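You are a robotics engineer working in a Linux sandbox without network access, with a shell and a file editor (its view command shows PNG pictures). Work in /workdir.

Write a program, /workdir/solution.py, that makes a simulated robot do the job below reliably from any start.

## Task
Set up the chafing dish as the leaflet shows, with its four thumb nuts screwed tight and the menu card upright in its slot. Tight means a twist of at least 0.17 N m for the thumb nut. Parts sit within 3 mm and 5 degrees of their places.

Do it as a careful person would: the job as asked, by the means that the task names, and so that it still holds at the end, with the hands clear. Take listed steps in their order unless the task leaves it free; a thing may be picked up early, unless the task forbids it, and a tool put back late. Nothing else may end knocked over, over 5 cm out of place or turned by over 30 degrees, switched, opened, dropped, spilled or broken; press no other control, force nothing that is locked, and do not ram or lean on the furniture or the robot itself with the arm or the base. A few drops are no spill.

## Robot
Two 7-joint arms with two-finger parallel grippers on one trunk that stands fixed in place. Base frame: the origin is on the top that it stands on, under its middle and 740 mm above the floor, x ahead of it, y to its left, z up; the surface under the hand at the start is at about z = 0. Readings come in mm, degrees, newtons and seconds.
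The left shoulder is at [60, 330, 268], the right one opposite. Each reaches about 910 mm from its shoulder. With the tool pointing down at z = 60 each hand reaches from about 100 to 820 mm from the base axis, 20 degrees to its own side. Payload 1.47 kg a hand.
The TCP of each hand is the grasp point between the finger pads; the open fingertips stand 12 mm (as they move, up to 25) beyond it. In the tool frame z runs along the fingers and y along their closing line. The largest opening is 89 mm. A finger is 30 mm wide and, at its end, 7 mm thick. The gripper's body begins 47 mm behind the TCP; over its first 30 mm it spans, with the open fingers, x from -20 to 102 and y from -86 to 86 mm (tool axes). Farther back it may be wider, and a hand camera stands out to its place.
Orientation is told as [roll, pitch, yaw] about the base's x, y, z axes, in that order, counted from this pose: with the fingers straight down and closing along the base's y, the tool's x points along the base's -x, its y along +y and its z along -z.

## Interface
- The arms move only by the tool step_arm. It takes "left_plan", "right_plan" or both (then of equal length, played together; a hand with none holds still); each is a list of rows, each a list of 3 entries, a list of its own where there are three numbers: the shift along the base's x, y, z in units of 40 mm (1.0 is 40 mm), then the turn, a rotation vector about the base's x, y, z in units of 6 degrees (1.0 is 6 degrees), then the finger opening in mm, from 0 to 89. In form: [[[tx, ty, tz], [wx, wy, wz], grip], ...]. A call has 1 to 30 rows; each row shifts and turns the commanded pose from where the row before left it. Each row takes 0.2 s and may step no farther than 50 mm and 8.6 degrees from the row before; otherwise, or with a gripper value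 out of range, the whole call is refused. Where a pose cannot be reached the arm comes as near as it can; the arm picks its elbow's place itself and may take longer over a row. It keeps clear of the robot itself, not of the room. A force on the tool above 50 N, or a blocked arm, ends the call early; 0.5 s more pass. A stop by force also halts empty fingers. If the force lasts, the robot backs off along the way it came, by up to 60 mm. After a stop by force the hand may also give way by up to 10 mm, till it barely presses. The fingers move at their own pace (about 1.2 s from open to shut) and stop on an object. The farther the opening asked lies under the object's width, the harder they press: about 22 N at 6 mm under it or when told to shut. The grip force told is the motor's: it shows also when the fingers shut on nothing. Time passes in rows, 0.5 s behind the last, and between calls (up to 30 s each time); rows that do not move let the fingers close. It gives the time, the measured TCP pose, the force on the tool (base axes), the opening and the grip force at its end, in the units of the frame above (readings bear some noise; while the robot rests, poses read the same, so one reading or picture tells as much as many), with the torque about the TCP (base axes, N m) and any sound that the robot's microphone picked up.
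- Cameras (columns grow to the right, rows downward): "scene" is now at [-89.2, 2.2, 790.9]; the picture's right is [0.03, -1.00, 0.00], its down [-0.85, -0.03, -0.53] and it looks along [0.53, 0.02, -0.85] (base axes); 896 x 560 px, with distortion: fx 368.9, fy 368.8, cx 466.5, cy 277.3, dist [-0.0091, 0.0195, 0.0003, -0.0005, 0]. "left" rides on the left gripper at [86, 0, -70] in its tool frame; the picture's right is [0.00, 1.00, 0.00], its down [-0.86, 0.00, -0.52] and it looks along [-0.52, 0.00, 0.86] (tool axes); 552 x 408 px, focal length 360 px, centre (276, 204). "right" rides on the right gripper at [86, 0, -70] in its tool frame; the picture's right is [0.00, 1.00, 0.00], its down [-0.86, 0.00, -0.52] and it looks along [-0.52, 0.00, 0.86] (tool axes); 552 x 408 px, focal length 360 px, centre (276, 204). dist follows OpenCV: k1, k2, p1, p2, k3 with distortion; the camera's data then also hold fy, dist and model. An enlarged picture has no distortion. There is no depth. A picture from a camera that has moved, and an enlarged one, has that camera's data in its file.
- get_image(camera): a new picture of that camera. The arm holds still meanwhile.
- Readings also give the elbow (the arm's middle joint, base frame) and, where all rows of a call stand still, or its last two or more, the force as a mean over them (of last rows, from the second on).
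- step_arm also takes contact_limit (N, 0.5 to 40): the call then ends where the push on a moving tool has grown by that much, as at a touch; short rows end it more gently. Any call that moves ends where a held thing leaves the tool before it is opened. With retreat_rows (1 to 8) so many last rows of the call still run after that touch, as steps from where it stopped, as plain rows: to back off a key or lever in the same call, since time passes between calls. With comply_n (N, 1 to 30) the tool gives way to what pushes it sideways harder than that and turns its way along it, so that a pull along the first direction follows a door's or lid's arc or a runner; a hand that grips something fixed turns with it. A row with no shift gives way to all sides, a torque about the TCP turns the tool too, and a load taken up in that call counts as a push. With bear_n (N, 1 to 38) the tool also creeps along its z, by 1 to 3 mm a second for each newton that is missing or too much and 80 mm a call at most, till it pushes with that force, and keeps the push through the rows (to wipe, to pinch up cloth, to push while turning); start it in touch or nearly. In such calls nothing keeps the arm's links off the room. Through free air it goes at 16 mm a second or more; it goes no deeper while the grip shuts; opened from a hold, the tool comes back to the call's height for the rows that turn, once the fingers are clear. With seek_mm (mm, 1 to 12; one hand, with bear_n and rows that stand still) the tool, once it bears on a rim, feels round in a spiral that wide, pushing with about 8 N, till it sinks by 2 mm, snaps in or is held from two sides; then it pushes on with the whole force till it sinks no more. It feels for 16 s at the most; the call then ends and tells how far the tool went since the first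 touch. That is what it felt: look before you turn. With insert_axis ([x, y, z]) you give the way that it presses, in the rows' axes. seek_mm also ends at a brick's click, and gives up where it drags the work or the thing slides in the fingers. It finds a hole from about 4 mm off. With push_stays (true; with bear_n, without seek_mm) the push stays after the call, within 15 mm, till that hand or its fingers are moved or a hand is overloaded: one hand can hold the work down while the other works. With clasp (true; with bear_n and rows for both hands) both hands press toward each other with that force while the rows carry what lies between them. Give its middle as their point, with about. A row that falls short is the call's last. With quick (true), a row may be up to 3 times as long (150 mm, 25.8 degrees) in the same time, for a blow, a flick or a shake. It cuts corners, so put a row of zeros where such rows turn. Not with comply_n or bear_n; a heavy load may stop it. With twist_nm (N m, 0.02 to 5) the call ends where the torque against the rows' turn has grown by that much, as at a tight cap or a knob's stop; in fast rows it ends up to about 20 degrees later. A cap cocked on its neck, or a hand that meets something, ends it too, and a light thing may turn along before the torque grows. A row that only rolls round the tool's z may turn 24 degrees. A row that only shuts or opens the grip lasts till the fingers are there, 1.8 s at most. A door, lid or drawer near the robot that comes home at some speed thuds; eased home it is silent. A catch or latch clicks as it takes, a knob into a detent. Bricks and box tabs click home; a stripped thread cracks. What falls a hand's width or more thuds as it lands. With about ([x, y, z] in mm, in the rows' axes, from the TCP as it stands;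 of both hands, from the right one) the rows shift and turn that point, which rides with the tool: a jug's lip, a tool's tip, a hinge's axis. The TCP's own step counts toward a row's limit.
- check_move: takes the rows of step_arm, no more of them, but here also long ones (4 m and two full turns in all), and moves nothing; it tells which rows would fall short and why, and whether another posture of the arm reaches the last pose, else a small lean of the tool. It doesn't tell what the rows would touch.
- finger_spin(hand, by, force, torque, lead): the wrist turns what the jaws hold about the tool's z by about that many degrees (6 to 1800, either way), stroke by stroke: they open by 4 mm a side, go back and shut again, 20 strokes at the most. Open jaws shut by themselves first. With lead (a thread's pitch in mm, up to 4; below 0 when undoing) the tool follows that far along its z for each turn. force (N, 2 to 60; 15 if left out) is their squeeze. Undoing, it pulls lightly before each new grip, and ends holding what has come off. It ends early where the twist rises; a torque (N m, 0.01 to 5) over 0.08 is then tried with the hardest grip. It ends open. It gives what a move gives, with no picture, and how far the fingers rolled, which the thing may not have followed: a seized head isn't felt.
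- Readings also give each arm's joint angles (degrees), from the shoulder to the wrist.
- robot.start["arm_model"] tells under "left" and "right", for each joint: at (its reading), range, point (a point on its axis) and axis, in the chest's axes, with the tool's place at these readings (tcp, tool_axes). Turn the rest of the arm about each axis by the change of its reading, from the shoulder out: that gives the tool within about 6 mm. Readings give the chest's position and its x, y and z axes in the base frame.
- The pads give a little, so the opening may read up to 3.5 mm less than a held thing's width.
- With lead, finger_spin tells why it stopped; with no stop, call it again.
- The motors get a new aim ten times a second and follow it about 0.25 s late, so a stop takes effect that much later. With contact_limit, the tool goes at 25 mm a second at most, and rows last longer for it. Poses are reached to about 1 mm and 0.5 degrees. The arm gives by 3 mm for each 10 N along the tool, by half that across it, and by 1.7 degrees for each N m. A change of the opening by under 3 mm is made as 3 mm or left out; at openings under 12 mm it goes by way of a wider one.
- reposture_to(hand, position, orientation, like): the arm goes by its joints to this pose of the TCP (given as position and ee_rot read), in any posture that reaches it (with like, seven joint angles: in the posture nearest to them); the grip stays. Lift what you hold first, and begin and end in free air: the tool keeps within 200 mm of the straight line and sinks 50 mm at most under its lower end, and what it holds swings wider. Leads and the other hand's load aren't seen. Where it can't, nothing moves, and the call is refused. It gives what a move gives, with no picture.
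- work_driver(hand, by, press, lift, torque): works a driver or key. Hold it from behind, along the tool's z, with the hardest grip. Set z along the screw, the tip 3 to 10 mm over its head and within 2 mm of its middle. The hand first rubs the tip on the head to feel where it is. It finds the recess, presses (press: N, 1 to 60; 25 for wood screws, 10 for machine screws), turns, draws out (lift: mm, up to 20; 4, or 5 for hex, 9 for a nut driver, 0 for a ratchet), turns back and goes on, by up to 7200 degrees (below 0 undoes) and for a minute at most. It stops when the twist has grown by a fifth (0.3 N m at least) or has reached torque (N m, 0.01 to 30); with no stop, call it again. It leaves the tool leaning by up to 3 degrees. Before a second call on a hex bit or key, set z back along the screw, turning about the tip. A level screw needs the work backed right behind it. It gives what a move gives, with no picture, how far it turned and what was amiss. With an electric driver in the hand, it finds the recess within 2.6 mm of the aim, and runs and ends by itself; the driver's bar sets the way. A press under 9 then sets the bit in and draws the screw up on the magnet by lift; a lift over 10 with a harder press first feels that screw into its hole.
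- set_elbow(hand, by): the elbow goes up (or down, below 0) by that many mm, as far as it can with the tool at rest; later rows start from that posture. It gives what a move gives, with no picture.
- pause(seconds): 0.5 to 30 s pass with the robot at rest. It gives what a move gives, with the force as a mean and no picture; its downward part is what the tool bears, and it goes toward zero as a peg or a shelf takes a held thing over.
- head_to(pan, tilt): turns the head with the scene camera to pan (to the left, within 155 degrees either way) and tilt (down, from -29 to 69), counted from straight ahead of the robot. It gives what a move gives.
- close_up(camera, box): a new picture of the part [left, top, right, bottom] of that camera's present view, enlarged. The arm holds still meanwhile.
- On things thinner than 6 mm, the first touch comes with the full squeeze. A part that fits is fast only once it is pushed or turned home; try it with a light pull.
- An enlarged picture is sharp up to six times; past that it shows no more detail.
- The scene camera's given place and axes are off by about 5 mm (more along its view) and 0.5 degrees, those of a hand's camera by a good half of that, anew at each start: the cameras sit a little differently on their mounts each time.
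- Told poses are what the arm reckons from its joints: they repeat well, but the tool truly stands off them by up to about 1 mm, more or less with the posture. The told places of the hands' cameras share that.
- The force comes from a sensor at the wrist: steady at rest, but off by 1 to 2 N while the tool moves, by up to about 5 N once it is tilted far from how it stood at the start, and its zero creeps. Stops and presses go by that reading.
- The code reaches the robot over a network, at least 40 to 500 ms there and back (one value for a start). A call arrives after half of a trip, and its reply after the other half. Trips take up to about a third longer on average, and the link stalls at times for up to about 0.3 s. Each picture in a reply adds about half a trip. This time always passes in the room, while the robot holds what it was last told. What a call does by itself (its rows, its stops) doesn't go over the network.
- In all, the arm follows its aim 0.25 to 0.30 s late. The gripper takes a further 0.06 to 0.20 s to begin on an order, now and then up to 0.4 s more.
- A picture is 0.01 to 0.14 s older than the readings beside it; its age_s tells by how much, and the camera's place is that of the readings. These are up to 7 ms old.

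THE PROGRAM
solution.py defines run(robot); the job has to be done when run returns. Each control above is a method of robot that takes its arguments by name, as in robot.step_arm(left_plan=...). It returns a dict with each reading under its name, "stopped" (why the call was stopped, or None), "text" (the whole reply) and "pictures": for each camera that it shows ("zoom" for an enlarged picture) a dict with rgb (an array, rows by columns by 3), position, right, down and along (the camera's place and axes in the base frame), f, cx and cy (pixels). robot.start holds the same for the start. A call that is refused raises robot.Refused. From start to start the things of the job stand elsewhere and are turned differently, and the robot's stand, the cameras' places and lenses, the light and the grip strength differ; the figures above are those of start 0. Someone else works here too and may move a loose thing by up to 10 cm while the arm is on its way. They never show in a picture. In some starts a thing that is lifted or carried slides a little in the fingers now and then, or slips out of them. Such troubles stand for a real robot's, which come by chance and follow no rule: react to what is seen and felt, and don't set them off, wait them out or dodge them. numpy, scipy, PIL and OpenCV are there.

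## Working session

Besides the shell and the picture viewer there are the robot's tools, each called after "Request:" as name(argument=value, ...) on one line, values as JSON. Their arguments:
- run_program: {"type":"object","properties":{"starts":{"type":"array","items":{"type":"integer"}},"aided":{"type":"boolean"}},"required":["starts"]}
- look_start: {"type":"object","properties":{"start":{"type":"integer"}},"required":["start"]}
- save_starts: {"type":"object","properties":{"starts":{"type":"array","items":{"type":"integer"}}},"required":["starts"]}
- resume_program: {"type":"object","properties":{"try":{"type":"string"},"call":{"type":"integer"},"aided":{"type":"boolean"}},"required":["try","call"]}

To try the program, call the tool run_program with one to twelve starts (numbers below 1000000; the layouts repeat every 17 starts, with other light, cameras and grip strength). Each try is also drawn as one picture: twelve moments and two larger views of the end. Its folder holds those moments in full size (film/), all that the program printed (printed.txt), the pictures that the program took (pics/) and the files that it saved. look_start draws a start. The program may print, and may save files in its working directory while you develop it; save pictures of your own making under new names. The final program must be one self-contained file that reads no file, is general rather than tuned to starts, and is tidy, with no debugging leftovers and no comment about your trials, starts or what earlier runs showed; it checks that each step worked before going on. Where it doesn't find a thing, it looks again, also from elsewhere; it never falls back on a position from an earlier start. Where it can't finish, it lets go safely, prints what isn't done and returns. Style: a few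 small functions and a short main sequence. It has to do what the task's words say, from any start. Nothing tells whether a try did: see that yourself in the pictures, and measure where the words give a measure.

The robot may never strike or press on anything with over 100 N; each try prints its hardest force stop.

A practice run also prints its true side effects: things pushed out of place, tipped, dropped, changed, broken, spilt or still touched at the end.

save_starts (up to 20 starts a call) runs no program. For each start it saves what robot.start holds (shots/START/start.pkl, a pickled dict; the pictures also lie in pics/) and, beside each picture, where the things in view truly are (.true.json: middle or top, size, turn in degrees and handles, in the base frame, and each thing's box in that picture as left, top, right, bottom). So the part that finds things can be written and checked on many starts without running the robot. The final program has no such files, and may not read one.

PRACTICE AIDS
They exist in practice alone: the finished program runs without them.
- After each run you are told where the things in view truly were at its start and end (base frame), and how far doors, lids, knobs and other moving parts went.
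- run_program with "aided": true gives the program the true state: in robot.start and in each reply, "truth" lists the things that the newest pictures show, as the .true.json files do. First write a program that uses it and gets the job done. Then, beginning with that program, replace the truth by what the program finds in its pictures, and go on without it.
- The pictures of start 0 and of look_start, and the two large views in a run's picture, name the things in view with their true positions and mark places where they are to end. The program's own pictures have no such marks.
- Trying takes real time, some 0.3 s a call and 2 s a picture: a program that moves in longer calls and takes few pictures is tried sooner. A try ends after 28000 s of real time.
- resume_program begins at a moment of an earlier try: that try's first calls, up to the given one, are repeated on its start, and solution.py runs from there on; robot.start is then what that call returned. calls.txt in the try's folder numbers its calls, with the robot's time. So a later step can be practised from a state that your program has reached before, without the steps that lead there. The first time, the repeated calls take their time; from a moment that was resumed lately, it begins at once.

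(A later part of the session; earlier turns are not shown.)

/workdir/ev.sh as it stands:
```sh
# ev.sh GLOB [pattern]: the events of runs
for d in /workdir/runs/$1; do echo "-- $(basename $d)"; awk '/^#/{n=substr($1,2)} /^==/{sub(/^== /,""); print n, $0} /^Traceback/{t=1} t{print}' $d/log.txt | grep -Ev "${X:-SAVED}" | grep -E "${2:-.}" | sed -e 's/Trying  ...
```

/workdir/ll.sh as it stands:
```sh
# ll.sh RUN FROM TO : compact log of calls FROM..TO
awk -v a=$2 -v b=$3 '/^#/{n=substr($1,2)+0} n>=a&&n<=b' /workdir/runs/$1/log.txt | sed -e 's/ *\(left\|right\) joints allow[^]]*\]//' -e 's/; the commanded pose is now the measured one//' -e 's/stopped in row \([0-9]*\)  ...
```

```bash
cd /workdir && ls -l --time-style=full-iso runs/039_start177/log.txt runs/039_start183/log.txt | cut -c30-; cat > iv.sh <<'E'
# iv.sh GLOB: mishaps and what was done about them
X='SAVED|PLACES|NO PLAN' W=${W:-130} sh ev.sh "$1" | awk '/^--/{print;next} /INJECT|PRINT/{on=1} /DONE/{if(on)print $1,"DONE"; on=0;next} /injected drop/{next} on{k=$1 $2 $3; if(k!=p) print; p=k}' | sed -e 's/thumb //;s/fuel //;s/stopped: stopped in/stop/;s/: the force on the tool changed.*/ touch/;s/ [0-9]*s$//;s/\] [0-9.]*$/]/;s/\. / /g;s/\.\]/]/g'
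E
sh iv.sh '039_start187' ; sh iv.sh '039_start171'; sh iv.sh '039_start173'
```

```text
89 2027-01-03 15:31:02.763431727 +0000 runs/039_start177/log.txt
10 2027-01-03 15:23:10.987409173 +0000 runs/039_start183/log.txt
-- 039_start187
150 INJECT leg (558.2 -273.5 144.6|0.3 0.7 137.3)
165 MAKE leg [ 515 -186 10] 3 q0.78 [ 515.2 -184.2 19.9] lean89 truth ((515 -184 20) -132 90)
165 PLAN leg right 83 (-22.2 0 86|-0 53 180) [ 33 3 0 134 -53 46 -66]
191 DONE
356 INJECT nut (641.3 -93.5 167.5|-0.3 -0 1.5)
373 MAKE nut [635 -4 10] 3 q0.65 [625.7 -8.6 13.1] lean3 truth ((526 179 10) 131 0)
373 PLAN nut right 31 (0 0 27.4|0 0 -135) [ 31 42 0 72 -3 67 -13]
398 PRINT the nut doesn't go in
413 PRINT the nut doesn't go in
429 PRINT the nut doesn't go in
443 PRINT the nut doesn't go in
457 PRINT the nut doesn't go in
471 PRINT the nut doesn't go in
472 PRINT the nut can't be brought into its seat
492 MAKE nut [471 182 10] 3 q0.65 [468.5 179.9 12.4] lean92 truth ((485 224 10) 153 0)
493 PLAN nut left 67 (-17 0 -9.5|180 45 0) [ -1 10 0 127 47 65 -134]
521 MAKE nut [408 255 10] 3 q0.64 [405.4 252.4 12.8] lean89 truth ((485 224 10) 153 0)
521 PLAN nut left 63 (-17.9 0 24|-0 53 180) [ 9 17 0 113 5 86 7]
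547 PLAN nut right 11 (0 0 27.4|0 0 105) [ 15 30 0 71 0 79 -48]
558 DONE
602 INJECT nut (482.9 43.5 153.6|0.1 -0 -7.6)
618 MAKE nut [489 178 10] 3 q0.75 [485.6 177.9 12.6] lean94 truth ((484 179 12) -128 88)
618 PLAN nut left 163 (-14.9 0 10|0 -90 0) [ 19 2 0 134 2 40 -15]
647 PLAN nut left 0 (0 0 27.4|0 0 45) [ 39 6 0 104 0 69 42]
658 DONE
-- 039_start171
89 INJECT can (696.3 414 76.7|-0 -0 0.4)
104 MAKE can [669 479 10] 3 q0.73 [695.5 456.7 21.6] lean0 truth ((696 457 21) 85 0)
105 PLAN can left 7 (0 0 38.2|0 0 -135) [-11 40 0 75 -0 65 -69]
129 DONE
145 INJECT can (742.1 372.3 73.8|-0.1 0.1 0.2)
160 MAKE can [747 450 10] 3 q0.86 [743.4 454.6 22.2] lean2 truth ((743 455 21) 99 0)
160 PLAN can left 17 (1.3 0 40.9|0 12 0) [-9 41 0 77 -4 51 19]
186 DONE
203 INJECT leg (608.7 225.9 95.3|-0.2 -0.2 90.7)
217 MAKE leg [714 197 20] 3 q0.73 [693.4 199.2 46.5] lean49 truth ((694 199 46) 84 50)
218 PLAN leg left 65 (-21.3 0 69.1|0 45 180) [17 43 0 64 -9 78 14]
252 DONE
332 INJECT leg (465.2 -0.3 182|-0.8 -0.8 91.7)
347 MAKE leg [524 -48 10] 3 q0.73 [546 -58.6 17.5] lean102 truth ((547 -59 17) 32 102)
347 PLAN leg right 179 (-21.1 0 7.9|180 -78 180) [ 34 21 0 103 0 56 -89]
378 MAKE leg [ 539 -147 10] 3 q0.54 [ 560.2 -131.7 40.2] lean90 truth ((573 -29 73) 89 0)
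389 MAKE leg [ 473 -313 45] 3 q0.48 [ 490.6 -315.1 41.3] lean91 truth ((686 -252 8) -180 90)
400 MAKE leg [ 687 -251 10] 3 q0.82 [ 685.1 -252.6 10.9] lean92 truth ((686 -252 8) -180 90)
401 PLAN leg right 88 (-22.2 0 86|-0 53 180) [ 22 51 0 63 -36 85 -59]
431 DONE
496 INJECT nut (578.7 244.7 192.3|-0.2 -0 -1.2)
505 MAKE nut [579 245 9] 1 NONE truth None
507 PLAN nut left 6 (0 0 27.4|0 0 -75) [ 1 42 0 74 0 64 105]
519 INJECT nut (633.5 263.6 150.2|-0 0 -1.3)
537 MAKE nut [649 235 10] 3 q0.73 [648.3 233.9 14.1] lean85 truth None
538 PLAN nut left 126 (-15 0 10|90 0 -90) [ 7 29 0 94 6 57 -1]
544 PRINT the left hand was stop row 2 (left hand) touch
550 PLAN nut left 127 (-17.6 2.1 10|90 0 -102) [ 6 40 0 74 6 77 1]
578 MAKE nut [710 322 10] 3 q0.60 [708.5 321.3 12.8] lean94 truth None
578 PLAN nut left 186 (-14.9 0 10|-180 90 0) [ 1 46 0 66 -0 73 -0]
604 PLAN nut left 0 (0 0 27.4|0 0 120) [ 9 10 0 101 0 70 38]
615 DONE
621 PRINT the nut is not where it should be
635 MAKE nut [746 365 9] 3 NONE truth None
636 PLAN nut left 3 (0 0 27.4|0 0 -105) [ 3 40 0 77 0 63 79]
639 PRINT the nut is not where it should be
653 MAKE nut [703 292 9] 3 NONE truth None
654 PLAN nut left 3 (0 0 27.4|0 0 -120) [ 3 40 0 77 0 63 64]
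657 PRINT the nut is not where it should be
671 MAKE nut [703 292 9] 3 NONE truth None
672 PLAN nut left 4 (0 0 27.4|0 0 -90) [ 3 40 0 77 -0 63 93]
675 PRINT the nut is not where it should be
689 MAKE nut [703 292 9] 3 NONE truth None
690 PLAN nut left 4 (0 0 27.4|0 0 -75) [ 3 40 0 77 -0 63 109]
693 PRINT the nut is not where it should be
707 MAKE nut [703 292 9] 3 NONE truth None
708 PLAN nut left 5 (0 0 27.4|0 0 -60) [ 3 40 0 77 0 63 124]
712 PRINT the nut is not where it should be
727 MAKE nut [703 292 9] 3 NONE truth None
728 PLAN nut left 6 (0 0 27.4|0 0 135) [ 3 40 0 77 -0 63 -42]
731 PRINT the nut is not where it should be
731 FAILED the nut doesn't get into its place
749 PLAN nut left 18 (-2.1 0 30|0 12 180) [ 2 42 0 76 -0 50 2]
771 PLAN nut left 0 (0 0 27.4|0 0 120) [ 12 -13 0 126 0 67 41]
782 DONE
797 INJECT nut (701.1 191.8 110.3|0 0.6 -0.5)
812 MAKE nut [701 192 9] 3 NONE truth None
822 PLAN nut left 14 (-2.1 0 30|0 12 180) [ 8 42 0 77 -2 50 9]
830 PRINT the nut is not where it should be
847 MAKE nut [751 240 9] 3 q0.57 [753.7 238.6 15.6] lean55 truth None
847 PLAN nut left 48 (-5.8 0 31.5|0 -36 0) [ 9 35 0 90 -7 37 17]
855 PRINT the nut is not where it should be
871 MAKE nut [753 235 16] 3 q0.58 [753.4 234.3 13.3] lean116 truth None
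872 PLAN nut left 163 (-18.9 0 6|180 -66 180) [ 8 52 0 56 0 70 -8]
880 PRINT the nut is not where it should be
896 MAKE nut [753 234 14] 3 q0.69 [750.6 233 13.2] lean89 truth None
896 PLAN nut left 179 (-15 0 10|90 0 -90) [ 8 54 0 52 -1 73 165]
903 PRINT the left hand was stop row 2 (left hand) touch
910 PLAN nut left 188 (-15 0 10|90 0 -90) [ 8 55 0 51 -1 74 165]
938 MAKE nut [761 309 10] 3 q0.61 [760.7 308.6 13.4] lean89 truth None
938 PLAN nut left 158 (-14.9 0 10|-180 90 0) [ 11 56 -20 51 17 74 -5]
969 PLAN nut left 0 (0 0 27.4|0 0 90) [42 11 0 99 0 70 41]
980 DONE
-- 039_start173
116 INJECT can (483.6 18.7 90.5|0.2 0.1 -1.9)
131 MAKE can [455 51 10] 3 q0.66 [458.4 64 29.9] lean20 truth ((458 64 29) 135 20)
131 PLAN can left 2 (0 0 38.2|0 0 45) [38 23 0 99 -5 77 9]
158 DONE
189 PRINT the leg doesn't go in
205 PRINT the leg doesn't go in
221 PRINT the leg doesn't go in
238 PRINT the leg doesn't go in
257 DONE
302 INJECT leg (485.7 -11.3 92.9|0.1 0 136.6)
317 MAKE leg [608 43 10] 3 q0.79 [587.8 32.2 13.8] lean90 truth ((589 32 13) -125 90)
318 PLAN leg left 80 (-20.2 0 103|0 -37 0) [ 8 45 0 78 49 83 -126]
350 DONE
544 INJECT nut (472.8 22.7 159.2|0.1 -0 -1.2)
563 MAKE nut [353 27 10] 3 q0.71 [349.5 24.6 19.5] lean2 truth None
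564 PLAN nut left 2 (0 0 27.4|0 0 -120) [ 46 -3 0 137 2 45 105]
572 PRINT the nut is not where it should be
589 MAKE nut [351 26 19] 3 q0.72 [349.2 24.7 19.3] lean5 truth ((350 25 10) 2 180)
589 PLAN nut left 7 (0 0 27.4|0 0 135) [ 44 -1 0 134 6 47 99]
597 PRINT the nut is not where it should be
614 MAKE nut [351 26 19] 3 q0.71 [349.7 24.1 19.5] lean4 truth ((350 25 10) 2 180)
614 PLAN nut left 31 (2 3.5 31.4|0 -24 -120) [ 35 1 0 132 31 53 76]
623 PRINT the nut is not where it should be
642 MAKE nut [354 27 10] 3 q0.62 [351.5 24.1 16.2] lean171 truth ((351 24 10) -6 180)
642 PLAN nut left 81 (-8.5 14.7 -9.5|180 45 -60) [ 33 -11 0 153 69 38 50]
653 PRINT the nut is not where it should be
672 MAKE nut [356 25 10] 3 q0.63 [352.3 22 15.6] lean169 truth None
673 PLAN nut left 1 (0 0 27.4|0 0 180) [ 14 6 0 127 -0 47 14]
695 DONE
698 PRINT no nut can be brought to its place
712 MAKE nut [352 22 16] 3 q0.60 [352.3 20.8 19.9] lean4 truth None
712 PLAN nut left 7 (0.2 -1.5 44.7|4 -1.2 -120) [ 47 -2 0 132 -0 50 107]
739 MAKE nut [351 30 10] 3 q0.70 [348.2 26.5 13.2] lean152 truth ((349 25 11) -2 151)
739 PRINT no nut can be brought to its place
751 MAKE nut [348 27 13] 3 q0.69 [347.6 26 13.5] lean152 truth ((349 25 11) -2 151)
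751 PRINT no nut can be brought to its place
763 MAKE nut [348 26 13] 3 q0.71 [348 26.3 13.1] lean152 truth ((349 25 11) -2 151)
763 PRINT no nut can be brought to its place
775 MAKE nut [348 26 13] 3 q0.73 [347.9 26 13.8] lean150 truth ((349 25 11) -2 151)
775 PRINT no nut can be brought to its place
787 MAKE nut [348 26 14] 3 q0.71 [348.1 26.3 12.9] lean153 truth ((349 25 11) -2 151)
787 PRINT no nut can be brought to its place
799 MAKE nut [348 26 13] 3 q0.72 [347.7 26.2 13.5] lean153 truth ((349 25 11) -2 151)
799 PRINT no nut can be brought to its place
799 FAILED the nut doesn't get into its place
```

```bash
cd /workdir && for s in 175 178 180 183; do W=110 sh iv.sh 039_start$s; done | sed 's/ \[ *[-0-9]* *[-0-9]* *[-0-9]* *[-0-9]* *[-0-9]* *[-0-9]* *[-0-9]*\]$//'
```

```text
-- 039_start175
61 INJECT can (728.6 380.6 49.5|-0 -0 0)
75 MAKE can [747 446 10] 3 q0.79 [737.4 432.7 22.8] lean1 truth ((738 433 21) 84 0)
75 PLAN can left 10 (0 0 38.2|0 0 -60)
101 DONE
109 PRINT the can is not where it should be
125 MAKE can [708 571 10] 3 q0.81 [659.6 568 22.6] lean1 truth ((660 569 21) 87 0)
125 PLAN can left 2 (0 0 38.2|0 0 -15)
138 INJECT can (551.2 78 82.2|0.2 0 105.4)
153 MAKE can [596 127 10] 3 q0.67 [593.9 126.6 37 ] lean1 truth ((593 127 33) 92 0)
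153 PLAN can left 0 (0 0 38.2|0 0 -45)
178 DONE
192 INJECT leg (717.6 115.5 74.6|0 0.4 90.8)
207 MAKE leg [718 115 60] 3 q0.76 [728.9 102.2 66.9] lean1 truth ((729 103 66) 91 0)
207 PLAN leg left 17 (0 2.1 106.6|0 12 90)
232 DONE
398 INJECT nut (672.5 276.9 113.7|-0 -0 0.5)
409 MAKE nut [692 51 10] 2 q0.58 [687.2 50.7 13.8] lean17 truth ((767 320 10) 88 0)
422 MAKE nut [673 277 9] 3 NONE truth ((767 320 10) 88 0)
423 PLAN nut left 8 (0 0 27.4|0 0 150)
431 PRINT the nut is not where it should be
444 MAKE nut [689 48 10] 2 q0.55 [685.8 49.7 13.2] lean21 truth ((767 320 10) 88 0)
451 MAKE nut [688 50 14] 2 q0.58 [685.8 49.5 12.5] lean18 truth ((767 320 10) 88 0)
451 PLAN nut left 29 (0.5 -2 30|0 -12 105)
459 PRINT the nut is not where it should be
472 MAKE nut [693 44 10] 2 q0.60 [688.5 43.2 14.2] lean13 truth ((767 320 10) 88 0)
479 MAKE nut [685 50 13] 2 q0.62 [688.5 43.4 14 ] lean19 truth ((767 320 10) 88 0)
479 PLAN nut left 16 (-1.8 -1 30|0 -12 30)
487 PRINT the nut is not where it should be
500 MAKE nut [690 44 14] 2 q0.58 [688.7 43.2 13.5] lean13 truth ((767 320 10) 88 0)
500 PLAN nut left 11 (0 0 27.4|0 0 180)
508 PRINT the nut is not where it should be
521 MAKE nut [685 39 10] 2 q0.64 [683.7 39 14 ] lean89 truth ((767 320 10) 88 0)
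521 PLAN nut left 147 (-15 0 10|-90 0 90)
552 MAKE nut [713 301 14] 3 q0.51 [709.7 300 14 ] lean84 truth ((767 320 10) 88 0)
552 PLAN nut left 70 (-17.9 0 24|-0 53 180)
560 PRINT the nut is not where it should be
577 MAKE nut [711 302 14] 3 q0.55 [709 300.8 14.6] lean91 truth ((767 320 10) 88 0)
577 PLAN nut left 170 (-14.9 0 10|-180 90 0)
602 PLAN nut left 0 (0 0 27.4|0 0 120)
620 DONE
679 INJECT nut (699.7 282.2 114.5|-0 -0 0.3)
694 MAKE nut [739 325 10] 3 q0.60 [737.1 325.1 13.6] lean89 truth ((736 325 12) -82 88)
694 PLAN nut left 175 (-14.9 0 10|0 -90 0)
726 PLAN nut left 0 (0 0 27.4|0 0 120)
744 DONE
758 INJECT nut (745.5 250 84.4|0 0 -0)
773 MAKE nut [750 351 10] 3 q0.63 [751 349.3 15.1] lean91 truth ((751 348 12) -169 88)
773 PLAN nut left 152 (-14.9 0 10|-180 90 0)
798 PLAN nut left 0 (0 0 27.4|0 0 90)
816 DONE
-- 039_start178
81 INJECT can (481.1 133.2 74.2|0.1 -0.1 0.6)
96 MAKE can [381 253 10] 3 q0.85 [366 276.2 22.7] lean3 truth ((366 276 20) -67 177)
96 PLAN can left 13 (0 1.3 40.9|0 12 90)
110 INJECT can (584.9 94.9 110|1.3 0 2.1)
125 MAKE can [541 150 10] 3 q0.71 [526.9 166.3 29 ] lean90 truth ((526 167 29) 52 90)
137 MAKE nut [496 161 9] 3 q0.83 [478.8 153.9 10.7] lean4 truth ((505 217 10) 126 0)
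139 PLAN can left 156 (-4.6 0 42.4|0 -48 0)
146 PRINT the left hand was stop row 3 (left hand) touch
153 PLAN can right 167 (-4.5 -1.2 42.4|0 -48 15)
188 DONE
406 INJECT nut (645.6 -75.2 170|-1.3 0.7 -22.5)
424 MAKE nut [460 89 10] 3 q0.73 [457.1 88.5 14.3] lean102 truth ((505 217 10) 126 0)
424 PLAN nut right 105 (-15.9 0 -10.4|180 37 0)
434 PRINT the nut is not where it should be
456 MAKE nut [457 91 10] 3 q0.84 [456 89.7 12.4] lean88 truth ((505 217 10) 126 0)
457 PLAN nut right 117 (-17.5 0 7.9|180 -78 180)
487 MAKE nut [498 162 10] 3 q0.71 [495.7 162.1 13.7] lean87 truth ((505 217 10) 126 0)
487 PLAN nut left 62 (-17.9 0 24|-0 53 180)
514 PLAN nut right 21 (0 0 27.4|0 0 135)
525 DONE
539 INJECT nut (437.9 165.4 102.8|0.1 -0.1 0.3)
554 MAKE nut [429 137 10] 3 q0.65 [428.3 136.8 13.3] lean86 truth ((505 217 10) 126 0)
554 PLAN nut left 63 (-17.9 0 24|-0 53 180)
588 PLAN nut right 10 (0 0 27.4|0 0 90)
599 DONE
-- 039_start180
84 INJECT can (487 262.9 89.4|0 -0.1 -0.6)
99 MAKE can [431 260 10] 3 NONE truth ((425 253 21) 133 0)
110 MAKE can [340 337 10] 3 NONE truth ((425 253 21) 133 0)
121 MAKE can [487 263 20] 3 NONE truth ((425 253 21) 133 0)
132 PRINT the can can't be found
144 MAKE can [430 260 10] 3 NONE truth ((425 253 21) 133 0)
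155 MAKE can [340 336 10] 3 NONE truth ((425 253 21) 133 0)
166 MAKE can [487 263 20] 3 NONE truth ((425 253 21) 133 0)
177 PRINT the can can't be found
189 MAKE can [431 260 10] 3 NONE truth ((425 253 21) 133 0)
200 MAKE can [340 337 10] 3 NONE truth ((425 253 21) 133 0)
211 MAKE can [487 263 20] 3 NONE truth ((425 253 21) 133 0)
222 PRINT the can can't be found
234 MAKE can [430 260 10] 3 NONE truth ((425 253 21) 133 0)
245 MAKE can [340 337 10] 3 NONE truth ((425 253 21) 133 0)
256 MAKE can [487 263 20] 3 NONE truth ((425 253 21) 133 0)
267 PRINT the can can't be found
279 MAKE can [431 260 10] 3 NONE truth ((425 253 21) 133 0)
290 MAKE can [340 337 10] 3 NONE truth ((425 253 21) 133 0)
301 MAKE can [487 263 20] 3 NONE truth ((425 253 21) 133 0)
312 PRINT the can can't be found
324 MAKE can [431 261 10] 3 NONE truth ((425 253 21) 133 0)
335 MAKE can [339 336 10] 3 NONE truth ((425 253 21) 133 0)
346 MAKE can [487 263 20] 3 NONE truth ((425 253 21) 133 0)
357 PRINT the can can't be found
357 FAILED the can doesn't get into its place
400 PRINT a can can't be found
442 PRINT a can can't be found
484 PRINT a can can't be found
526 PRINT a can can't be found
568 PRINT a can can't be found
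610 PRINT a can can't be found
652 PRINT a can can't be found
652 FAILED the can doesn't get into its place
653 PLAN leg right 31 (0 4.1 92.9|-0 24 90)
682 DONE
727 INJECT leg (588.9 -31 80.4|1.1 -9.4 172.9)
743 MAKE leg [756 -46 10] 3 q0.77 [707.9 -59.7 11.8] lean91 truth ((708 -59 8) -56 90)
743 PLAN leg right 187 (-22.5 0 44.1|180 54 0)
753 PRINT the leg has slipped
768 MAKE leg [710 -53 10] 3 q0.67 [717.6 -47.6 8.9] lean92 truth ((737 -56 8) -27 90)
768 PLAN leg right 89 (-21.3 0 102.1|0 -45 0)
799 PRINT the leg doesn't go in
823 PRINT the leg doesn't go in
841 PRINT the leg doesn't go in
860 PRINT the leg doesn't go in
881 PRINT the leg doesn't go in
899 PRINT the leg doesn't go in
900 PRINT the leg can't be brought into its seat
922 MAKE leg [387 380 10] 3 NONE truth ((356 351 61) -89 180)
935 MAKE leg [727 -48 10] 3 q0.45 [745.6 -27.2 31.8] lean90 truth ((789 -50 66) 142 0)
946 MAKE leg [356 351 80] 3 NONE truth ((356 351 61) -89 180)
946 PLAN leg left 89 (-21.3 0 87.1|0 -45 0)
955 PRINT the leg is not where it should be
974 MAKE leg [744 -27 32] 3 q0.59 [776.3 -47.9 53.7] lean1 truth ((789 -50 66) 142 0)
974 PLAN leg left 51 (-21.3 0 87.1|0 45 180)
1002 DONE
1131 PRINT the leg is not where it should be
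1145 MAKE leg [ 373 -109 10] 3 q0.69 [ 366.3 -109.7 29.3] lean115 truth ((365 -110 26) -43 113)
1157 MAKE leg [288 355 11] 3 NONE truth ((358 277 11) 90 88)
1168 MAKE leg [303 293 10] 3 q0.45 [336.5 268.6 12 ] lean85 truth ((358 277 11) 90 88)
1179 MAKE leg [ 365 -107 25] 3 q0.59 [ 367.7 -110.4 14 ] lean92 truth ((365 -110 26) -43 113)
1179 PLAN leg left 196 (-21.1 -0 32.1|-0 78 180)
1214 MAKE leg [330 392 10] 3 q0.83 [354 411.1 11 ] lean90 truth ((354 412 8) 3 90)
1226 MAKE leg [ 368 -110 14] 3 NONE truth ((591 -264 73) 135 0)
1237 MAKE leg [ 373 -109 10] 3 q0.44 [295.5 -54.3 77.6] lean101 truth ((358 277 11) 90 88)
1248 MAKE leg [ 292 -180 10] 3 q0.70 [ 313.1 -220.8 14.4] lean101 truth ((591 -264 73) 135 0)
1248 PLAN leg left 75 (-21.3 0 87.1|0 45 180)
1260 PRINT the leg has slipped
1275 MAKE leg [350 407 10] 3 q0.81 [352.5 413.6 9.4] lean89 truth ((353 413 8) 1 90)
1275 PLAN leg left 71 (-21.3 0 87.1|0 45 180)
1304 DONE
1308 PRINT no leg can be brought to its place
1320 MAKE leg [ 313 -221 14] 3 q0.65 [ 298.9 -245.8 47.9] lean49 truth ((399 -70 73) -45 0)
1320 PRINT no leg can be brought to its place
1332 MAKE leg [ 299 -246 48] 3 q0.76 [ 307.6 -210.1 14.2] lean90 truth ((399 -70 73) -45 0)
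1332 PRINT no leg can be brought to its place
1344 MAKE leg [ 308 -210 14] 3 q0.67 [ 299.1 -245.4 45.3] lean48 truth ((399 -70 73) -45 0)
1344 PRINT no leg can be brought to its place
1356 MAKE leg [ 299 -245 45] 3 q0.65 [ 284.9 -234.5 68.1] lean70 truth ((399 -70 73) -45 0)
1356 PRINT no leg can be brought to its place
1368 MAKE leg [ 285 -234 68] 3 q0.65 [ 296.7 -251.7 47 ] lean112 truth ((399 -70 73) -45 0)
1368 PRINT no leg can be brought to its place
1380 MAKE leg [ 297 -252 47] 3 q0.70 [ 307.4 -249.8 39.8] lean34 truth ((399 -70 73) -45 0)
1380 PRINT no leg can be brought to its place
1380 FAILED the leg doesn't get into its place
-- 039_start183
90 INJECT can (664.3 278.3 82.8|0 -0.1 -1.8)
105 MAKE can [656 350 10] 3 NONE truth ((612 268 29) 95 90)
116 MAKE can [583 432 10] 3 NONE truth ((612 268 29) 95 90)
127 MAKE can [664 278 20] 3 q0.70 [610.8 268.1 28.7] lean91 truth ((612 268 29) 95 90)
128 PLAN can left 154 (-15.5 -0 23.5|-0 66 180)
155 PRINT the can doesn't go in
171 PRINT the can doesn't go in
187 PRINT the can doesn't go in
208 PRINT the can doesn't go in
224 PRINT the can doesn't go in
241 PRINT the can doesn't go in
242 PRINT the can can't be brought into its seat
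265 MAKE can [716 437 10] 3 q0.73 [735.9 435.7 21.5] lean1 truth ((736 436 21) 109 0)
265 PLAN can left 5 (0 0 38.2|0 0 60)
293 DONE
521 INJECT nut (563.3 231.5 216.5|-0.2 0.2 -5)
536 MAKE nut [716 288 10] 3 NONE truth ((756 310 10) 96 0)
541 MAKE nut [563 231 9] 1 NONE truth ((756 310 10) 96 0)
542 PLAN nut left 1 (0 0 27.4|0 0 -90)
545 PRINT the nut is not where it should be
559 MAKE nut [714 289 9] 3 NONE truth ((756 310 10) 96 0)
560 PLAN nut left 1 (0 0 27.4|0 0 -75)
563 PRINT the nut is not where it should be
577 MAKE nut [714 290 9] 3 NONE truth ((756 310 10) 96 0)
578 PLAN nut left 1 (0 0 27.4|0 0 -105)
581 PRINT the nut is not where it should be
595 MAKE nut [714 290 9] 3 NONE truth ((756 310 10) 96 0)
596 PLAN nut left 1 (0 0 27.4|0 0 -120)
599 PRINT the nut is not where it should be
613 MAKE nut [714 289 9] 3 NONE truth ((756 310 10) 96 0)
614 PLAN nut left 1 (0 0 27.4|0 0 -135)
617 PRINT the nut is not where it should be
631 MAKE nut [714 290 9] 3 NONE truth ((756 310 10) 96 0)
632 PLAN nut left 1 (0 0 27.4|0 0 -150)
658 PRINT the nut doesn't go in
676 DONE
684 PRINT the nut is not where it should be
699 MAKE nut [707 277 9] 3 NONE truth ((756 310 10) 96 0)
700 PLAN nut left 3 (0 0 27.4|0 0 135)
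703 PRINT the nut is not where it should be
717 MAKE nut [699 274 9] 3 NONE truth ((756 310 10) 96 0)
718 PLAN nut left 4 (0 0 27.4|0 0 120)
721 PRINT the nut is not where it should be
735 MAKE nut [699 274 9] 3 NONE truth ((756 310 10) 96 0)
736 PLAN nut left 5 (0 0 27.4|0 0 105)
739 PRINT the nut is not where it should be
753 MAKE nut [699 274 9] 3 NONE truth ((756 310 10) 96 0)
754 PLAN nut left 6 (0 0 27.4|0 0 -45)
758 PRINT the nut is not where it should be
773 MAKE nut [699 274 9] 3 NONE truth ((756 310 10) 96 0)
774 PLAN nut left 9 (0 0 27.4|0 0 -150)
798 DONE
805 PRINT the nut is not where it should be
820 MAKE nut [699 274 9] 3 NONE truth ((769 371 10) 101 0)
821 PLAN nut left 11 (-0.5 2 30|0 -12 -75)
824 PRINT the nut is not where it should be
838 MAKE nut [699 274 9] 3 NONE truth ((769 371 10) 101 0)
839 PLAN nut left 6 (0 0 27.4|0 0 90)
842 PRINT the nut is not where it should be
856 MAKE nut [707 277 9] 3 NONE truth ((769 371 10) 101 0)
857 PLAN nut left 11 (0 2.1 30|0 -12 -90)
860 PRINT the nut is not where it should be
874 MAKE nut [699 274 9] 3 NONE truth ((769 371 10) 101 0)
875 PLAN nut left 11 (-0 -2.1 30|0 12 -90)
878 PRINT the nut is not where it should be
892 MAKE nut [706 277 9] 3 NONE truth ((769 371 10) 101 0)
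893 PLAN nut left 11 (0.5 2 30|0 -12 -105)
896 PRINT the nut is not where it should be
910 MAKE nut [707 274 9] 3 NONE truth ((769 371 10) 101 0)
911 PLAN nut left 11 (-1.8 -1 30|0 12 -150)
935 PLAN nut left 0 (0 0 27.4|0 0 150)
946 DONE
953 PRINT the nut is not where it should be
968 MAKE nut [699 274 9] 3 NONE truth ((455 240 140) 92 0)
969 PLAN nut left 12 (-1.8 1 30|0 12 150)
972 PRINT the nut is not where it should be
986 MAKE nut [699 274 9] 3 NONE truth ((455 240 140) 92 0)
987 PLAN nut left 13 (-1.5 1.5 30|0 12 135)
990 PRINT the nut is not where it should be
1004 MAKE nut [699 274 9] 3 NONE truth ((455 240 140) 92 0)
1005 PLAN nut left 13 (-1.5 1.5 30|0 -12 -45)
1009 PRINT the nut is not where it should be
1024 MAKE nut [699 274 9] 3 NONE truth ((455 240 140) 92 0)
1025 PLAN nut left 14 (-1 1.8 30|0 12 120)
1028 PRINT the nut is not where it should be
1042 MAKE nut [699 274 9] 3 NONE truth ((455 240 140) 92 0)
1043 PLAN nut left 14 (0 0 27.4|0 0 -75)
1047 PRINT the nut is not where it should be
1062 MAKE nut [699 274 9] 3 NONE truth ((455 240 140) 92 0)
1063 PLAN nut left 14 (0.5 -2 30|0 -12 105)
1066 PRINT the nut is not where it should be
1066 FAILED the nut doesn't get into its place
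```

```bash
cd /workdir && cat src/c_vision.py
```

```text
# ---------------------------------------------------------------- seeing

ON_TABLE = np.array([30, 30, 0.01, 0.01, 0.01, 15])
NEAR = np.array([3, 3, 0.01, 0.01, 0.01, 1])
STILL = NEAR / 3
ROUGH = np.array([30, 30, 4, 0.5, 0.5, 15])
ANY_WAY = np.array([15, 15, 15, 10, 10, 10])
FIXED = np.full(6, 1e-4)
QUALITY = attrgetter("quality")


def blocked(points, eye, solids):
    """Which points are hidden from the eye by these boxes."""
    if not solids:
        return np.zeros(len(points), bool)
    frames, half = np.array([s[0] for s in solids]), np.array([s[1] for s in solids])[..., None] - 0.6
    back = frames[:, :3, :3].transpose(0, 2, 1)
    start, ray = back @ (points.T - frames[:, :3, 3:]), back @ (eye - points).T + 1e-9
    a, b = (-half - start) / ray, (half - start) / ray
    enter, leave = np.minimum(a, b).max(1), np.maximum(a, b).min(1)
    return ((enter < leave) & (enter > 0) & (enter < 1)).any(0)


class Picture:
    """An undistorted picture, as a grey and a yellowness channel, with its camera."""

    def __init__(self, data, mount=EYE, fingers=()):
        self.told = from_axes(data["right"], data["down"], data["along"], data["position"])
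        self.pose = self.told @ mount
        self.f, self.centre = data["f"], np.array([data["cx"], data["cy"]])
        self.fingers = list(fingers)
        rgb = data["rgb"].astype("f")
        smooth = cv2.GaussianBlur(rgb, (0, 0), 1)
        warm, blue = smooth[..., :2].mean(2), smooth[..., 2]
        self.channels = np.array([rgb.mean(2), (warm - blue) / (warm + blue + 12)])
        self.size = np.array(rgb.shape[1::-1])

    def project(self, points):
        local = (points - self.pose[:3, 3]) @ self.pose[:3, :3]
        return local[..., :2] / np.maximum(local[..., 2:], 1) * self.f + self.centre

    def scale(self, points):
        """Pixels to the mm at these points."""
        return self.f / np.maximum((points - self.pose[:3, 3]) @ self.pose[:3, 2], 1)

    def sightline(self, pixel, levels):
        """The points at these levels that show at the pixel."""
        ray = self.pose[:3, :3] @ np.r_[(pixel - self.centre) / self.f, 1]
        return self.pose[:3, 3] + np.outer((levels - self.pose[2, 3]) / ray[2], ray)

    def inside(self, pixels, rim=4):
        return ((pixels > rim) & (pixels < self.size - rim)).all(-1)

    def tint(self, part):
        """The yellowness of the picture where the part's middle is."""
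        pixels = self.project((part.corners + 2 * part.corners.mean(0)) / 3).astype(int).clip(0, self.size - 1)
        return np.median(self.channels[YELLOW, pixels[:, 1], pixels[:, 0]])

    def edges(self, parts, solids=()):
        """The parts' unhidden edge samples: points, pixels, inward normals in the picture, signs, channels."""
        eye, samples = self.pose[:3, 3], []
        for part in parts:
            T, rows = part.pose, np.vstack(part.kind.edges or [np.zeros((0, 8))])
            rows = [rows[~blocked(apply(T, rows[:, :3]), eye, part.solids)]]
            for corners, count, sign, channel in part.kind.hulls:
                order = cv2.convexHull(self.project(apply(T, corners)).astype("f"), clockwise=True, returnPoints=False)
                rows.append(outline(corners[order.ravel()], count, sign, channel))
            rows = np.vstack(rows)
            rows[:, :3], rows[:, 3:6] = apply(T, rows[:, :3]), rows[:, 3:6] @ T[:3, :3].T
            rows[:, 6] *= np.where((T[2, 3] > 6) & (rows[:, 7] == GREY), 0.25, 1)
            others = [solid for other in parts if other is not part for solid in other.solids]
            samples.append(rows[~blocked(rows[:, :3], eye, self.fingers + list(solids) + others)])
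        rows = np.vstack(samples)
        pixels = self.project(rows[:, :3])
        along = self.project(rows[:, :3] + rows[:, 3:6]) - pixels
        normals = along[:, ::-1] * [1, -1] / (norm(along, axis=1)[:, None] + 1e-9)
        return rows[:, :3], pixels, normals, rows[:, 6], rows[:, 7].astype(int)

    def match(self, parts, reach, solids):
        """For each edge sample in view: how far (mm) along its normal the picture shows an edge, if at all."""
        sample = self.edges(parts, solids)
        points, pixels, normals, signs, channels = [a[self.inside(sample[1])] for a in sample]
        if not len(points):
            return points, normals, np.zeros(0), np.zeros(0, bool)
        scale = self.scale(points)
        span = np.clip(reach * scale, 2, 45)[:, None]
        steps = np.arange(-int(span.max() + 3), int(span.max() + 3) + 0.1, 0.5)
        sideways = normals[:, ::-1] * [-1, 1]
        profile = np.zeros((len(points), len(steps)))
        for aside, channel in product((-3, -1.5, 0, 1.5, 3), set(channels)):
            grid = (pixels + aside * sideways - 0.5)[:, None] + steps[:, None] * normals[:, None]
            values = cv2.remap(self.channels[channel], grid.astype("f"), None, cv2.INTER_LINEAR,
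                               borderMode=cv2.BORDER_REPLICATE)
            profile += values * (channels == channel)[:, None] / 5
        slope = 2 * gaussian_filter1d(profile, 1.6, axis=1, order=1)
        slope = slope * signs[:, None] + abs(slope) * (1 - abs(signs[:, None]))
        strength = slope / np.where(channels[:, None] == GREY, 0.03 * (profile + 25), 0.008)
        peak = (slope >= np.roll(slope, 1, 1)) & (slope >= np.roll(slope, -1, 1)) & (abs(steps) <= span)
        merit = peak * (strength > 1) * np.sqrt(np.maximum(slope, 0)) * np.exp(-(steps / span) ** 2)
        i, k = np.arange(len(points)), merit.argmax(1).clip(1, len(steps) - 2)
        before, at, after = slope[i, k - 1], slope[i, k], slope[i, k + 1]
        offset = steps[k] + 0.25 * (before - after) / np.minimum(before - 2 * at + after, -1e-9)
        return points, normals, offset / scale, merit[i, k] > 0

    def direction_maps(self, slack, ignored=()):
        """Edge strength within `slack` pixels, for each channel: 16 directions, then 16 of either sign."""
        maps = []
        for image, floor in ((np.log(self.channels[GREY] + 15), 0.035), (self.channels[YELLOW], 0.02)):
            gy, gx = np.gradient(cv2.GaussianBlur(image, (0, 0), max(0.8, slack / 3)))
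            size = np.hypot(gx, gy) + 1e-9
            weight = size ** 2 / (size ** 2 + (floor / max(1, slack / 3)) ** 2)
            kernel = np.ones((2 * round(slack) + 1,) * 2, "u1")
            signed = []
            for a in np.arange(16) * np.pi / 8:
                facing = ((gx * float(np.cos(a)) + gy * float(np.sin(a))) / size - 0.7).clip(0) / 0.3
                near = cv2.dilate((255 * facing * weight).astype("u1"), kernel)
                signed.append(cv2.blur(near, kernel.shape))
            maps += signed + [np.maximum(signed[k], signed[k - 8]) for k in range(16)]
        blind = np.pad(np.zeros(self.size[::-1] - 2, "u1"), 1, constant_values=1)
        for corners in ignored:
            cv2.fillConvexPoly(blind, cv2.convexHull(self.project(corners).astype("i4")), 1)
        return np.where(blind, np.uint8(60), maps)


@dataclass
class Fit:
    move: np.ndarray
    quality: float                                  # the share of the edge samples in view that the pictures show
    count: int
    mount: np.ndarray


def fit(parts, pictures, spread=ON_TABLE, axes=None, solids=(), reach=6, mount_spread=FIXED):
    """The move, of about `spread` along and about `axes`, that lays the parts' edges on the pictures' edges."""
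    axes = pose(*parts[0].pose[:3, 3]) if axes is None else axes
    move, mount = EYE, inv(pictures[0].told) @ pictures[0].pose
    prior, x = 1.0 / np.r_[spread, mount_spread] ** 2, np.zeros(12)
    if not parts[0].kind.period and lean(parts[0].pose) < 45:
        prior[5] = 1e6
    for span in np.geomspace(reach, parts[0].kind.vague, 7):
        rows, misses, hits, ways = [], [], [], []
        for picture in pictures:
            points, normals, offset, found = picture.match([p.moved(move) for p in parts], span, solids)
            hits.append(found & (abs(offset) < np.maximum(0.7 * span, 1.1 / picture.scale(points))))
            seen = apply(inv(picture.pose), points)
            pull = np.c_[normals, -(normals * seen[:, :2]).sum(1) / seen[:, 2]]
            push = pull @ picture.pose[:3, :3].T @ axes[:3, :3]
            arm = apply(inv(axes), points) - x[:3]
            ways.append(push[:, :2] / (norm(push[:, :2], axis=1)[:, None] + 1e-9))
            rows.append(np.c_[push, np.radians(np.cross(arm, push)), -pull, -np.radians(np.cross(seen, pull))][found])
            misses.append(offset[found])
        J, miss, step = np.vstack(rows), np.concatenate(misses), np.zeros(12)
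        for softness in (1, 0.5, 0.3, 0.3):
            weight = 2 / (1 + ((miss - J @ step) / (softness * span)) ** 2) ** 2
            step = np.linalg.solve(J.T * weight @ J + np.diag(prior), J.T @ (weight * miss) - prior * x)
        x += step
        move = axes @ from_twist(x[:6]) @ inv(axes)
        if mount_spread is not FIXED:
            for picture in pictures:
                picture.pose = picture.told @ mount @ from_twist(x[6:])
    hits, ways = np.concatenate(hits), np.vstack(ways)
    worst = np.linalg.eigvals(np.linalg.solve(ways.T @ ways + 3 * np.eye(2), ways.T * hits @ ways + 1.2 * np.eye(2))).real
    return Fit(move, min(hits.sum() / (len(hits) + 3), 1.6 * worst.min()), len(hits), mount @ from_twist(x[6:]))


def best_fit(best, parts, starts, enough, *arguments):
    """The best of a first fit and those begun at these moves, which are tried until one is good enough."""
    for start in starts:
        if best.quality < enough:
            found = fit([part.moved(start) for part in parts], *arguments)
            found.move = found.move @ start
            best = max(best, found, key=QUALITY)
    return best


def likeness(picture, maps, parts, shifts):
    """How well the picture's edges suit the parts, for each of the shifts."""
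    points, _, normals, signs, channels = [a[::1 + len(a) // 80] for a in picture.edges(parts)]
    way = np.round(np.arctan2(normals[:, 1], normals[:, 0]) * 8 / np.pi + 8 * (signs < 0)).astype(int) % 16
    seen, moves = apply(inv(picture.pose), points).astype("f"), (shifts @ picture.pose[:3, :3]).astype("f")
    x, y, z = seen.T[:, None] + moves.T[..., None]
    u, v = [(a / z.clip(1) * picture.f + int(centre)).clip(0, int(size) - 1).astype(int)
            for a, centre, size in zip((x, y), picture.centre, picture.size)]
    return maps[32 * channels + 16 * (abs(signs) < 1) + way, v, u].sum(1) / (len(points) + 3)


def search(parts, picture, area, count, ignored=()):
    """The likeliest places for a group of parts, given at the origin, within area = (x0, x1, y0, y1)."""
    kind = parts[0].kind
    step = np.clip(kind.size / 25, 2, 10)
    middle = np.array([np.mean(area[:2]), np.mean(area[2:]), 0])
    maps = picture.direction_maps(np.clip(0.6 * step * picture.scale(middle), 1, 9), ignored)
    period = kind.period if lean(parts[0].pose) < 1 else 360
    tile = np.arange(-15, 16) * step
    shifts = np.array(list(product(tile, tile, [0])))
    found, best = [], []
    for x, y in product(*[np.arange(low + tile[-1], high + tile[-1], 31 * step) for low, high in (area[:2], area[2:])]):
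        if picture.inside(picture.project(apply(pose(x, y), tile[-1] * oblong(2, 2, 0))), -60).any():
            for yaw in np.arange(0, period or 1, np.degrees(2 * step / kind.size)):
                score = likeness(picture, maps, [part.moved(pose(x, y, 0, yaw)) for part in parts], shifts)
                found += [(score[i], x + shifts[i, 0], y + shifts[i, 1], yaw) for i in np.argsort(score)[:-40:-1]]
    for _, x, y, yaw in sorted(found, reverse=True)[:3000]:
        if len(best) < count and all(np.hypot(x - a, y - b) > step + 10 or 4 < abs(yaw - c) < period - 4
                                     for a, b, c in best):
            best.append((x, y, yaw))
    return [pose(x, y, 0, yaw) @ twin for x, y, yaw in best for twin in [EYE] + kind.twins]


def attitudes(kind):
    """Turns that cover the ways in which a fallen part may lie."""
    step = np.clip(1500 / kind.span, 8, 20)
    for tilt in np.linspace(0, kind.topples, round(kind.topples / step) + 1):
        spins = kind.period if kind.topples < 90 or not tilt else 0
        for towards in np.linspace(0, 360, int(360 * np.sin(np.radians(tilt)) / step) + 1, endpoint=False):
            for spin in np.arange(0, spins or 1, step):
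                yield pose(yaw=towards, pitch=tilt) @ pose(yaw=spin)


def search_anyhow(kind, pictures, point, count=16):
    """The likeliest poses of a part that lies anyhow on the first picture's line of sight to the point."""
    first, step, centred = pictures[0], max(2.2, kind.span / 30), pose(*-kind.box[0])
    along = first.sightline(first.project(point), np.arange(5, 190, 0.8 * step)) - point
    across = step * np.array(list(product(range(-10, 11), repeat=2))) @ first.pose[:3, :2].T
    maps = [picture.direction_maps(np.clip(0.8 * step * picture.scale(point), 1, 12)) for picture in pictures]
    parts = [Part(kind, pose(*point) @ turn @ centred) for turn in attitudes(kind)]
    rough = sorted([(likeness(first, maps[0], [part], across), part) for part in parts], key=lambda pair: -pair[0].max())
    found, best = [], []
    for score, part in rough[:1200]:
        shifts = (across[np.argsort(score)[-10:], None] + along).reshape(-1, 3)
        score = sum(likeness(picture, one, [part], shifts) for picture, one in zip(pictures, maps))
        score *= part.corners[:, 2].min() + shifts[:, 2] > -1.5 * step
        found.append((score.max(), shifted(part.pose, *shifts[score.argmax()])))
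    for _, T in sorted(found, key=lambda pair: -pair[0])[:20 * count]:
        corners = Part(kind, T).corners
        if len(best) < count and all(abs(corners - Part(kind, other).corners).max() > 2.5 * step for other in best):
            best.append(T)
    return [T @ twin for T in best for twin in [EYE] + kind.twins]


def differences(before, after):
    """Where two pictures from the same place differ."""
    grey = np.log((after.channels[GREY] + 20) / (before.channels[GREY] + 20))
    change = abs(grey - np.median(grey)) + 2 * abs(after.channels[YELLOW] - before.channels[YELLOW])
    return cv2.GaussianBlur(change, (0, 0), 1.5) > 0.2
```

```bash
cd /workdir && cat mo.py pm.py mk.py | head -70; W=150 sh ll.sh 039_start178 81 100
```

```text
"""mo.py RUN n1 n2 ... : montage of overlay pictures -> v/a.png"""
import sys,cv2,numpy as np,os
run=sys.argv[1]; ims=[]
for a in sys.argv[2:]:
    if '_' in a: run=a; continue
    im=cv2.imread(f'/workdir/runs/{run}/o/{int(a):04d}.jpg'); h=int(os.environ.get('H',408))
    im=cv2.resize(im,(im.shape[1]*h//im.shape[0],h),interpolation=cv2.INTER_AREA); cv2.putText(im,a,(4,16),0,.6,(0,255,255),2); ims.append(im)
n=int(os.environ.get('N',2)); rows=[np.hstack(ims[i:i+n]) for i in range(0,len(ims),n)]; w=max(r.shape[1] for r in rows)
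cv2.imwrite('/workdir/v/a.png',np.vstack([np.pad(r,((0,0),(0,w-r.shape[1]),(0,0))) for r in rows]))
"""montage of a plain run's own pictures: python pm.py RUN A B [cam] (call numbers)"""
import sys,glob,os,cv2,numpy as np
run,a,b=sys.argv[1],int(sys.argv[2]),int(sys.argv[3]); cam=sys.argv[4] if len(sys.argv)>4 else ''
calls=[l.split() for l in open(f'/workdir/runs/{run}/calls.txt')]
pc=[int(c[0]) for c in calls if c[-1] in('close_up','get_image')]
fs=sorted((f for f in glob.glob(f'/workdir/runs/{run}/pics/*.png') if not os.path.basename(f).startswith('000')),key=lambda f:int(os.path.basename(f).split('_')[0]))
sel=[(n,f) for n,f in zip(pc,fs) if a<=n<=b]
H=int(os.environ.get('H',200)); N=int(os.environ.get('N',6)); ims=[]
for n,f in sel:
    im=cv2.imread(f)
    if cam and (im.shape[1]>600)!=(cam=='s'): continue
    im=cv2.resize(im,(int(H*1.35),H),interpolation=cv2.INTER_AREA); cv2.putText(im,str(n),(2,16),0,.55,(0,255,255),2); ims.append(im)
ims+=[ims[0]*0]*(-len(ims)%N)
cv2.imwrite('/workdir/v/a.png',np.vstack([np.hstack(ims[i:i+N]) for i in range(0,len(ims),N)]))
"""re-runs recorded make_out cases: mk.py [kind words]"""
import sys,time
from nt import *
def test(f):
    try: parts,others,pics,d=get(f)
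    except Exception as e: return f'{f} {e!r}'
    part=parts[0]
    if sys.argv[1:] and dev.short(part.kind) not in sys.argv[1:]: return None
    cell=P.Cell.__new__(P.Cell); cell.parts=parts+others; cell.look=lambda p:pics[0]; P.hand_views=lambda *a:pics[1:]
    t=time.time(); r=dev._make(cell,part,d['a'][0]); seen=r and Part(part.kind,r[1])
    tr=min(d['truth'],key=lambda a:norm(a[0]-(seen.middle if r else d['a'][0])),default=None)
    return f"{f[5:-9].replace('_start','/').replace('/o/','/')} {dev.short(part.kind)} "+(f'q{r[0]:.2f} {seen.middle.round().astype(int)} l{lean(r[1]):.0f}' if r else f"NONE at {d['a'][0].round().astype(int)}")+f" T {tr and (np.round(tr[0]).astype(int).tolist(),tr[2])} {time.time()-t:.0f}s"
if __name__=='__main__':
    from multiprocessing import Pool
    for r in Pool(2).imap(test,sorted(glob.glob('runs/*/o/*_make.pkl'))):
        if r: print(r,flush=True)
#81 r=1x[0 0 0 0 0 0] g0  -> t193.2 [481.5 133.6 112.1] [0.2 -0.1 -119.5] F [0.1 0.0 -0.2] gap 0.0 22.3
== INJECT fuel can (481.1 133.2 74.2|0.1 -0.1 0.6)
#82 r=6x[0 0 0 0 0 0] g0  -> t195.1 [481.5 133.6 112.1] [0.2 -0.1 -119.5] F [0.0 0.1 -0.4] gap 0.0 22.6
== PRINT Trying again: injected drop
#83 rep right [26 -16 -45 105 -11 85 0]  -> t197.0 [440.4 -524.2 369.8] [-0.5 1.9 162.9] F [0.0 0.6 -0.5] gap 0.0 22.5
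#84 r=1x[0 0 0 0 0 0] g70  -> t199.1 [441.5 -523.0 370.0] [-0.1 1.6 162.8] F [0.0 0.0 -0.3] gap 70.0 0.1
#85 pic scene
== PLACES fuel can lost [481. 133. 20.] [[381 253 10]] truth [((366.0 276.0 20.0) -67.0 177)]
#86 pic scene
#87 rep left [14 -17 -21 125 3 73 -62]  -> t201.7 [444.6 361.3 278.2] [6.3 6.9 125.2] F [-0.3 -0.2 0.5] gap 70.0 0.0
#88 rep left [5 -19 0 145 17 62 -124]  -> t203.8 [378.6 248.8 176.2] [0.1 16.0 60.0] F [-0.2 -0.1 0.2] gap 70.0 0.1
#89 pic left
#90 rep left [8 -31 0 157 18 45 -64]  -> t206.1 [383.7 248.7 175.4] [0.2 16.3 120.1] F [-0.2 -0.6 0.3] gap 70.0 0.2
#91 pic left
#92 rep left [15 -28 -1 155 -1 49 15]  -> t208.8 [375.6 250.3 169.0] [0.5 4.7 179.4] F [-0.2 -0.4 0.2] gap 70.0 0.1
#93 rep left [21 -25 0 152 -20 53 94]  -> t211.2 [384.7 258.4 175.4] [-0.3 16.0 -120.0] F [-0.2 -0.3 0.2] gap 70.0 0.1
#94 pic left
#95 rep left [26 -16 -45 105 -11 85 0]  -> t214.2 [441.9 523.8 370.6] [0.3 1.4 -162.9] F [-0.2 -0.5 0.2] gap 70.0 0.0
#96 l=1x[0 0 0 0 0 0] g70  -> t215.1 [442.1 523.3 370.3] [0.2 1.4 -162.9] F [-0.2 -0.6 0.3] gap 70.0 0.1
== MAKE fuel can [381. 253. 10.] 3 q0.85 [366. 276.2 22.7] lean3 truth ((366.0 276.0 20.0) -67.0 177)
== PLAN fuel can left 13 (0.0 1.3 40.9|0.0 12.0 90.0) [ -14. -30. 0. 160. 14. 54. -113.] 2.6
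#97 rep left [4 -23 -21 132 2 70 -57]  -> t221.3 [411.8 417.9 261.4] [6.3 7.9 139.7] F [-0.4 -0.3 0.3] gap 70.0 0.0
#98 rep left [-14 -30 0 160 14 54 -113]  -> t223.3 [334.2 359.0 140.5] [0.1 12.2 90.0] F [-0.3 -0.3 0.3] gap 70.0 0.2
#99 l=1x[0 0 0 0 0 0] g88  -> t224.6 [334.1 359.1 140.4] [0.2 12.2 90.1] F [-0.2 -0.2 0.3] gap 88.0 0.1
#100 pic left
 fit fuel can 1 OK q0.78 n73 (333.8 356.0 0.0|0.0 0.0 0.0) d [-0.49 -1.44 0. ] [0. 0. 0.] err[-0.2 -0. -1. ] yaw0.0 tilt0
```

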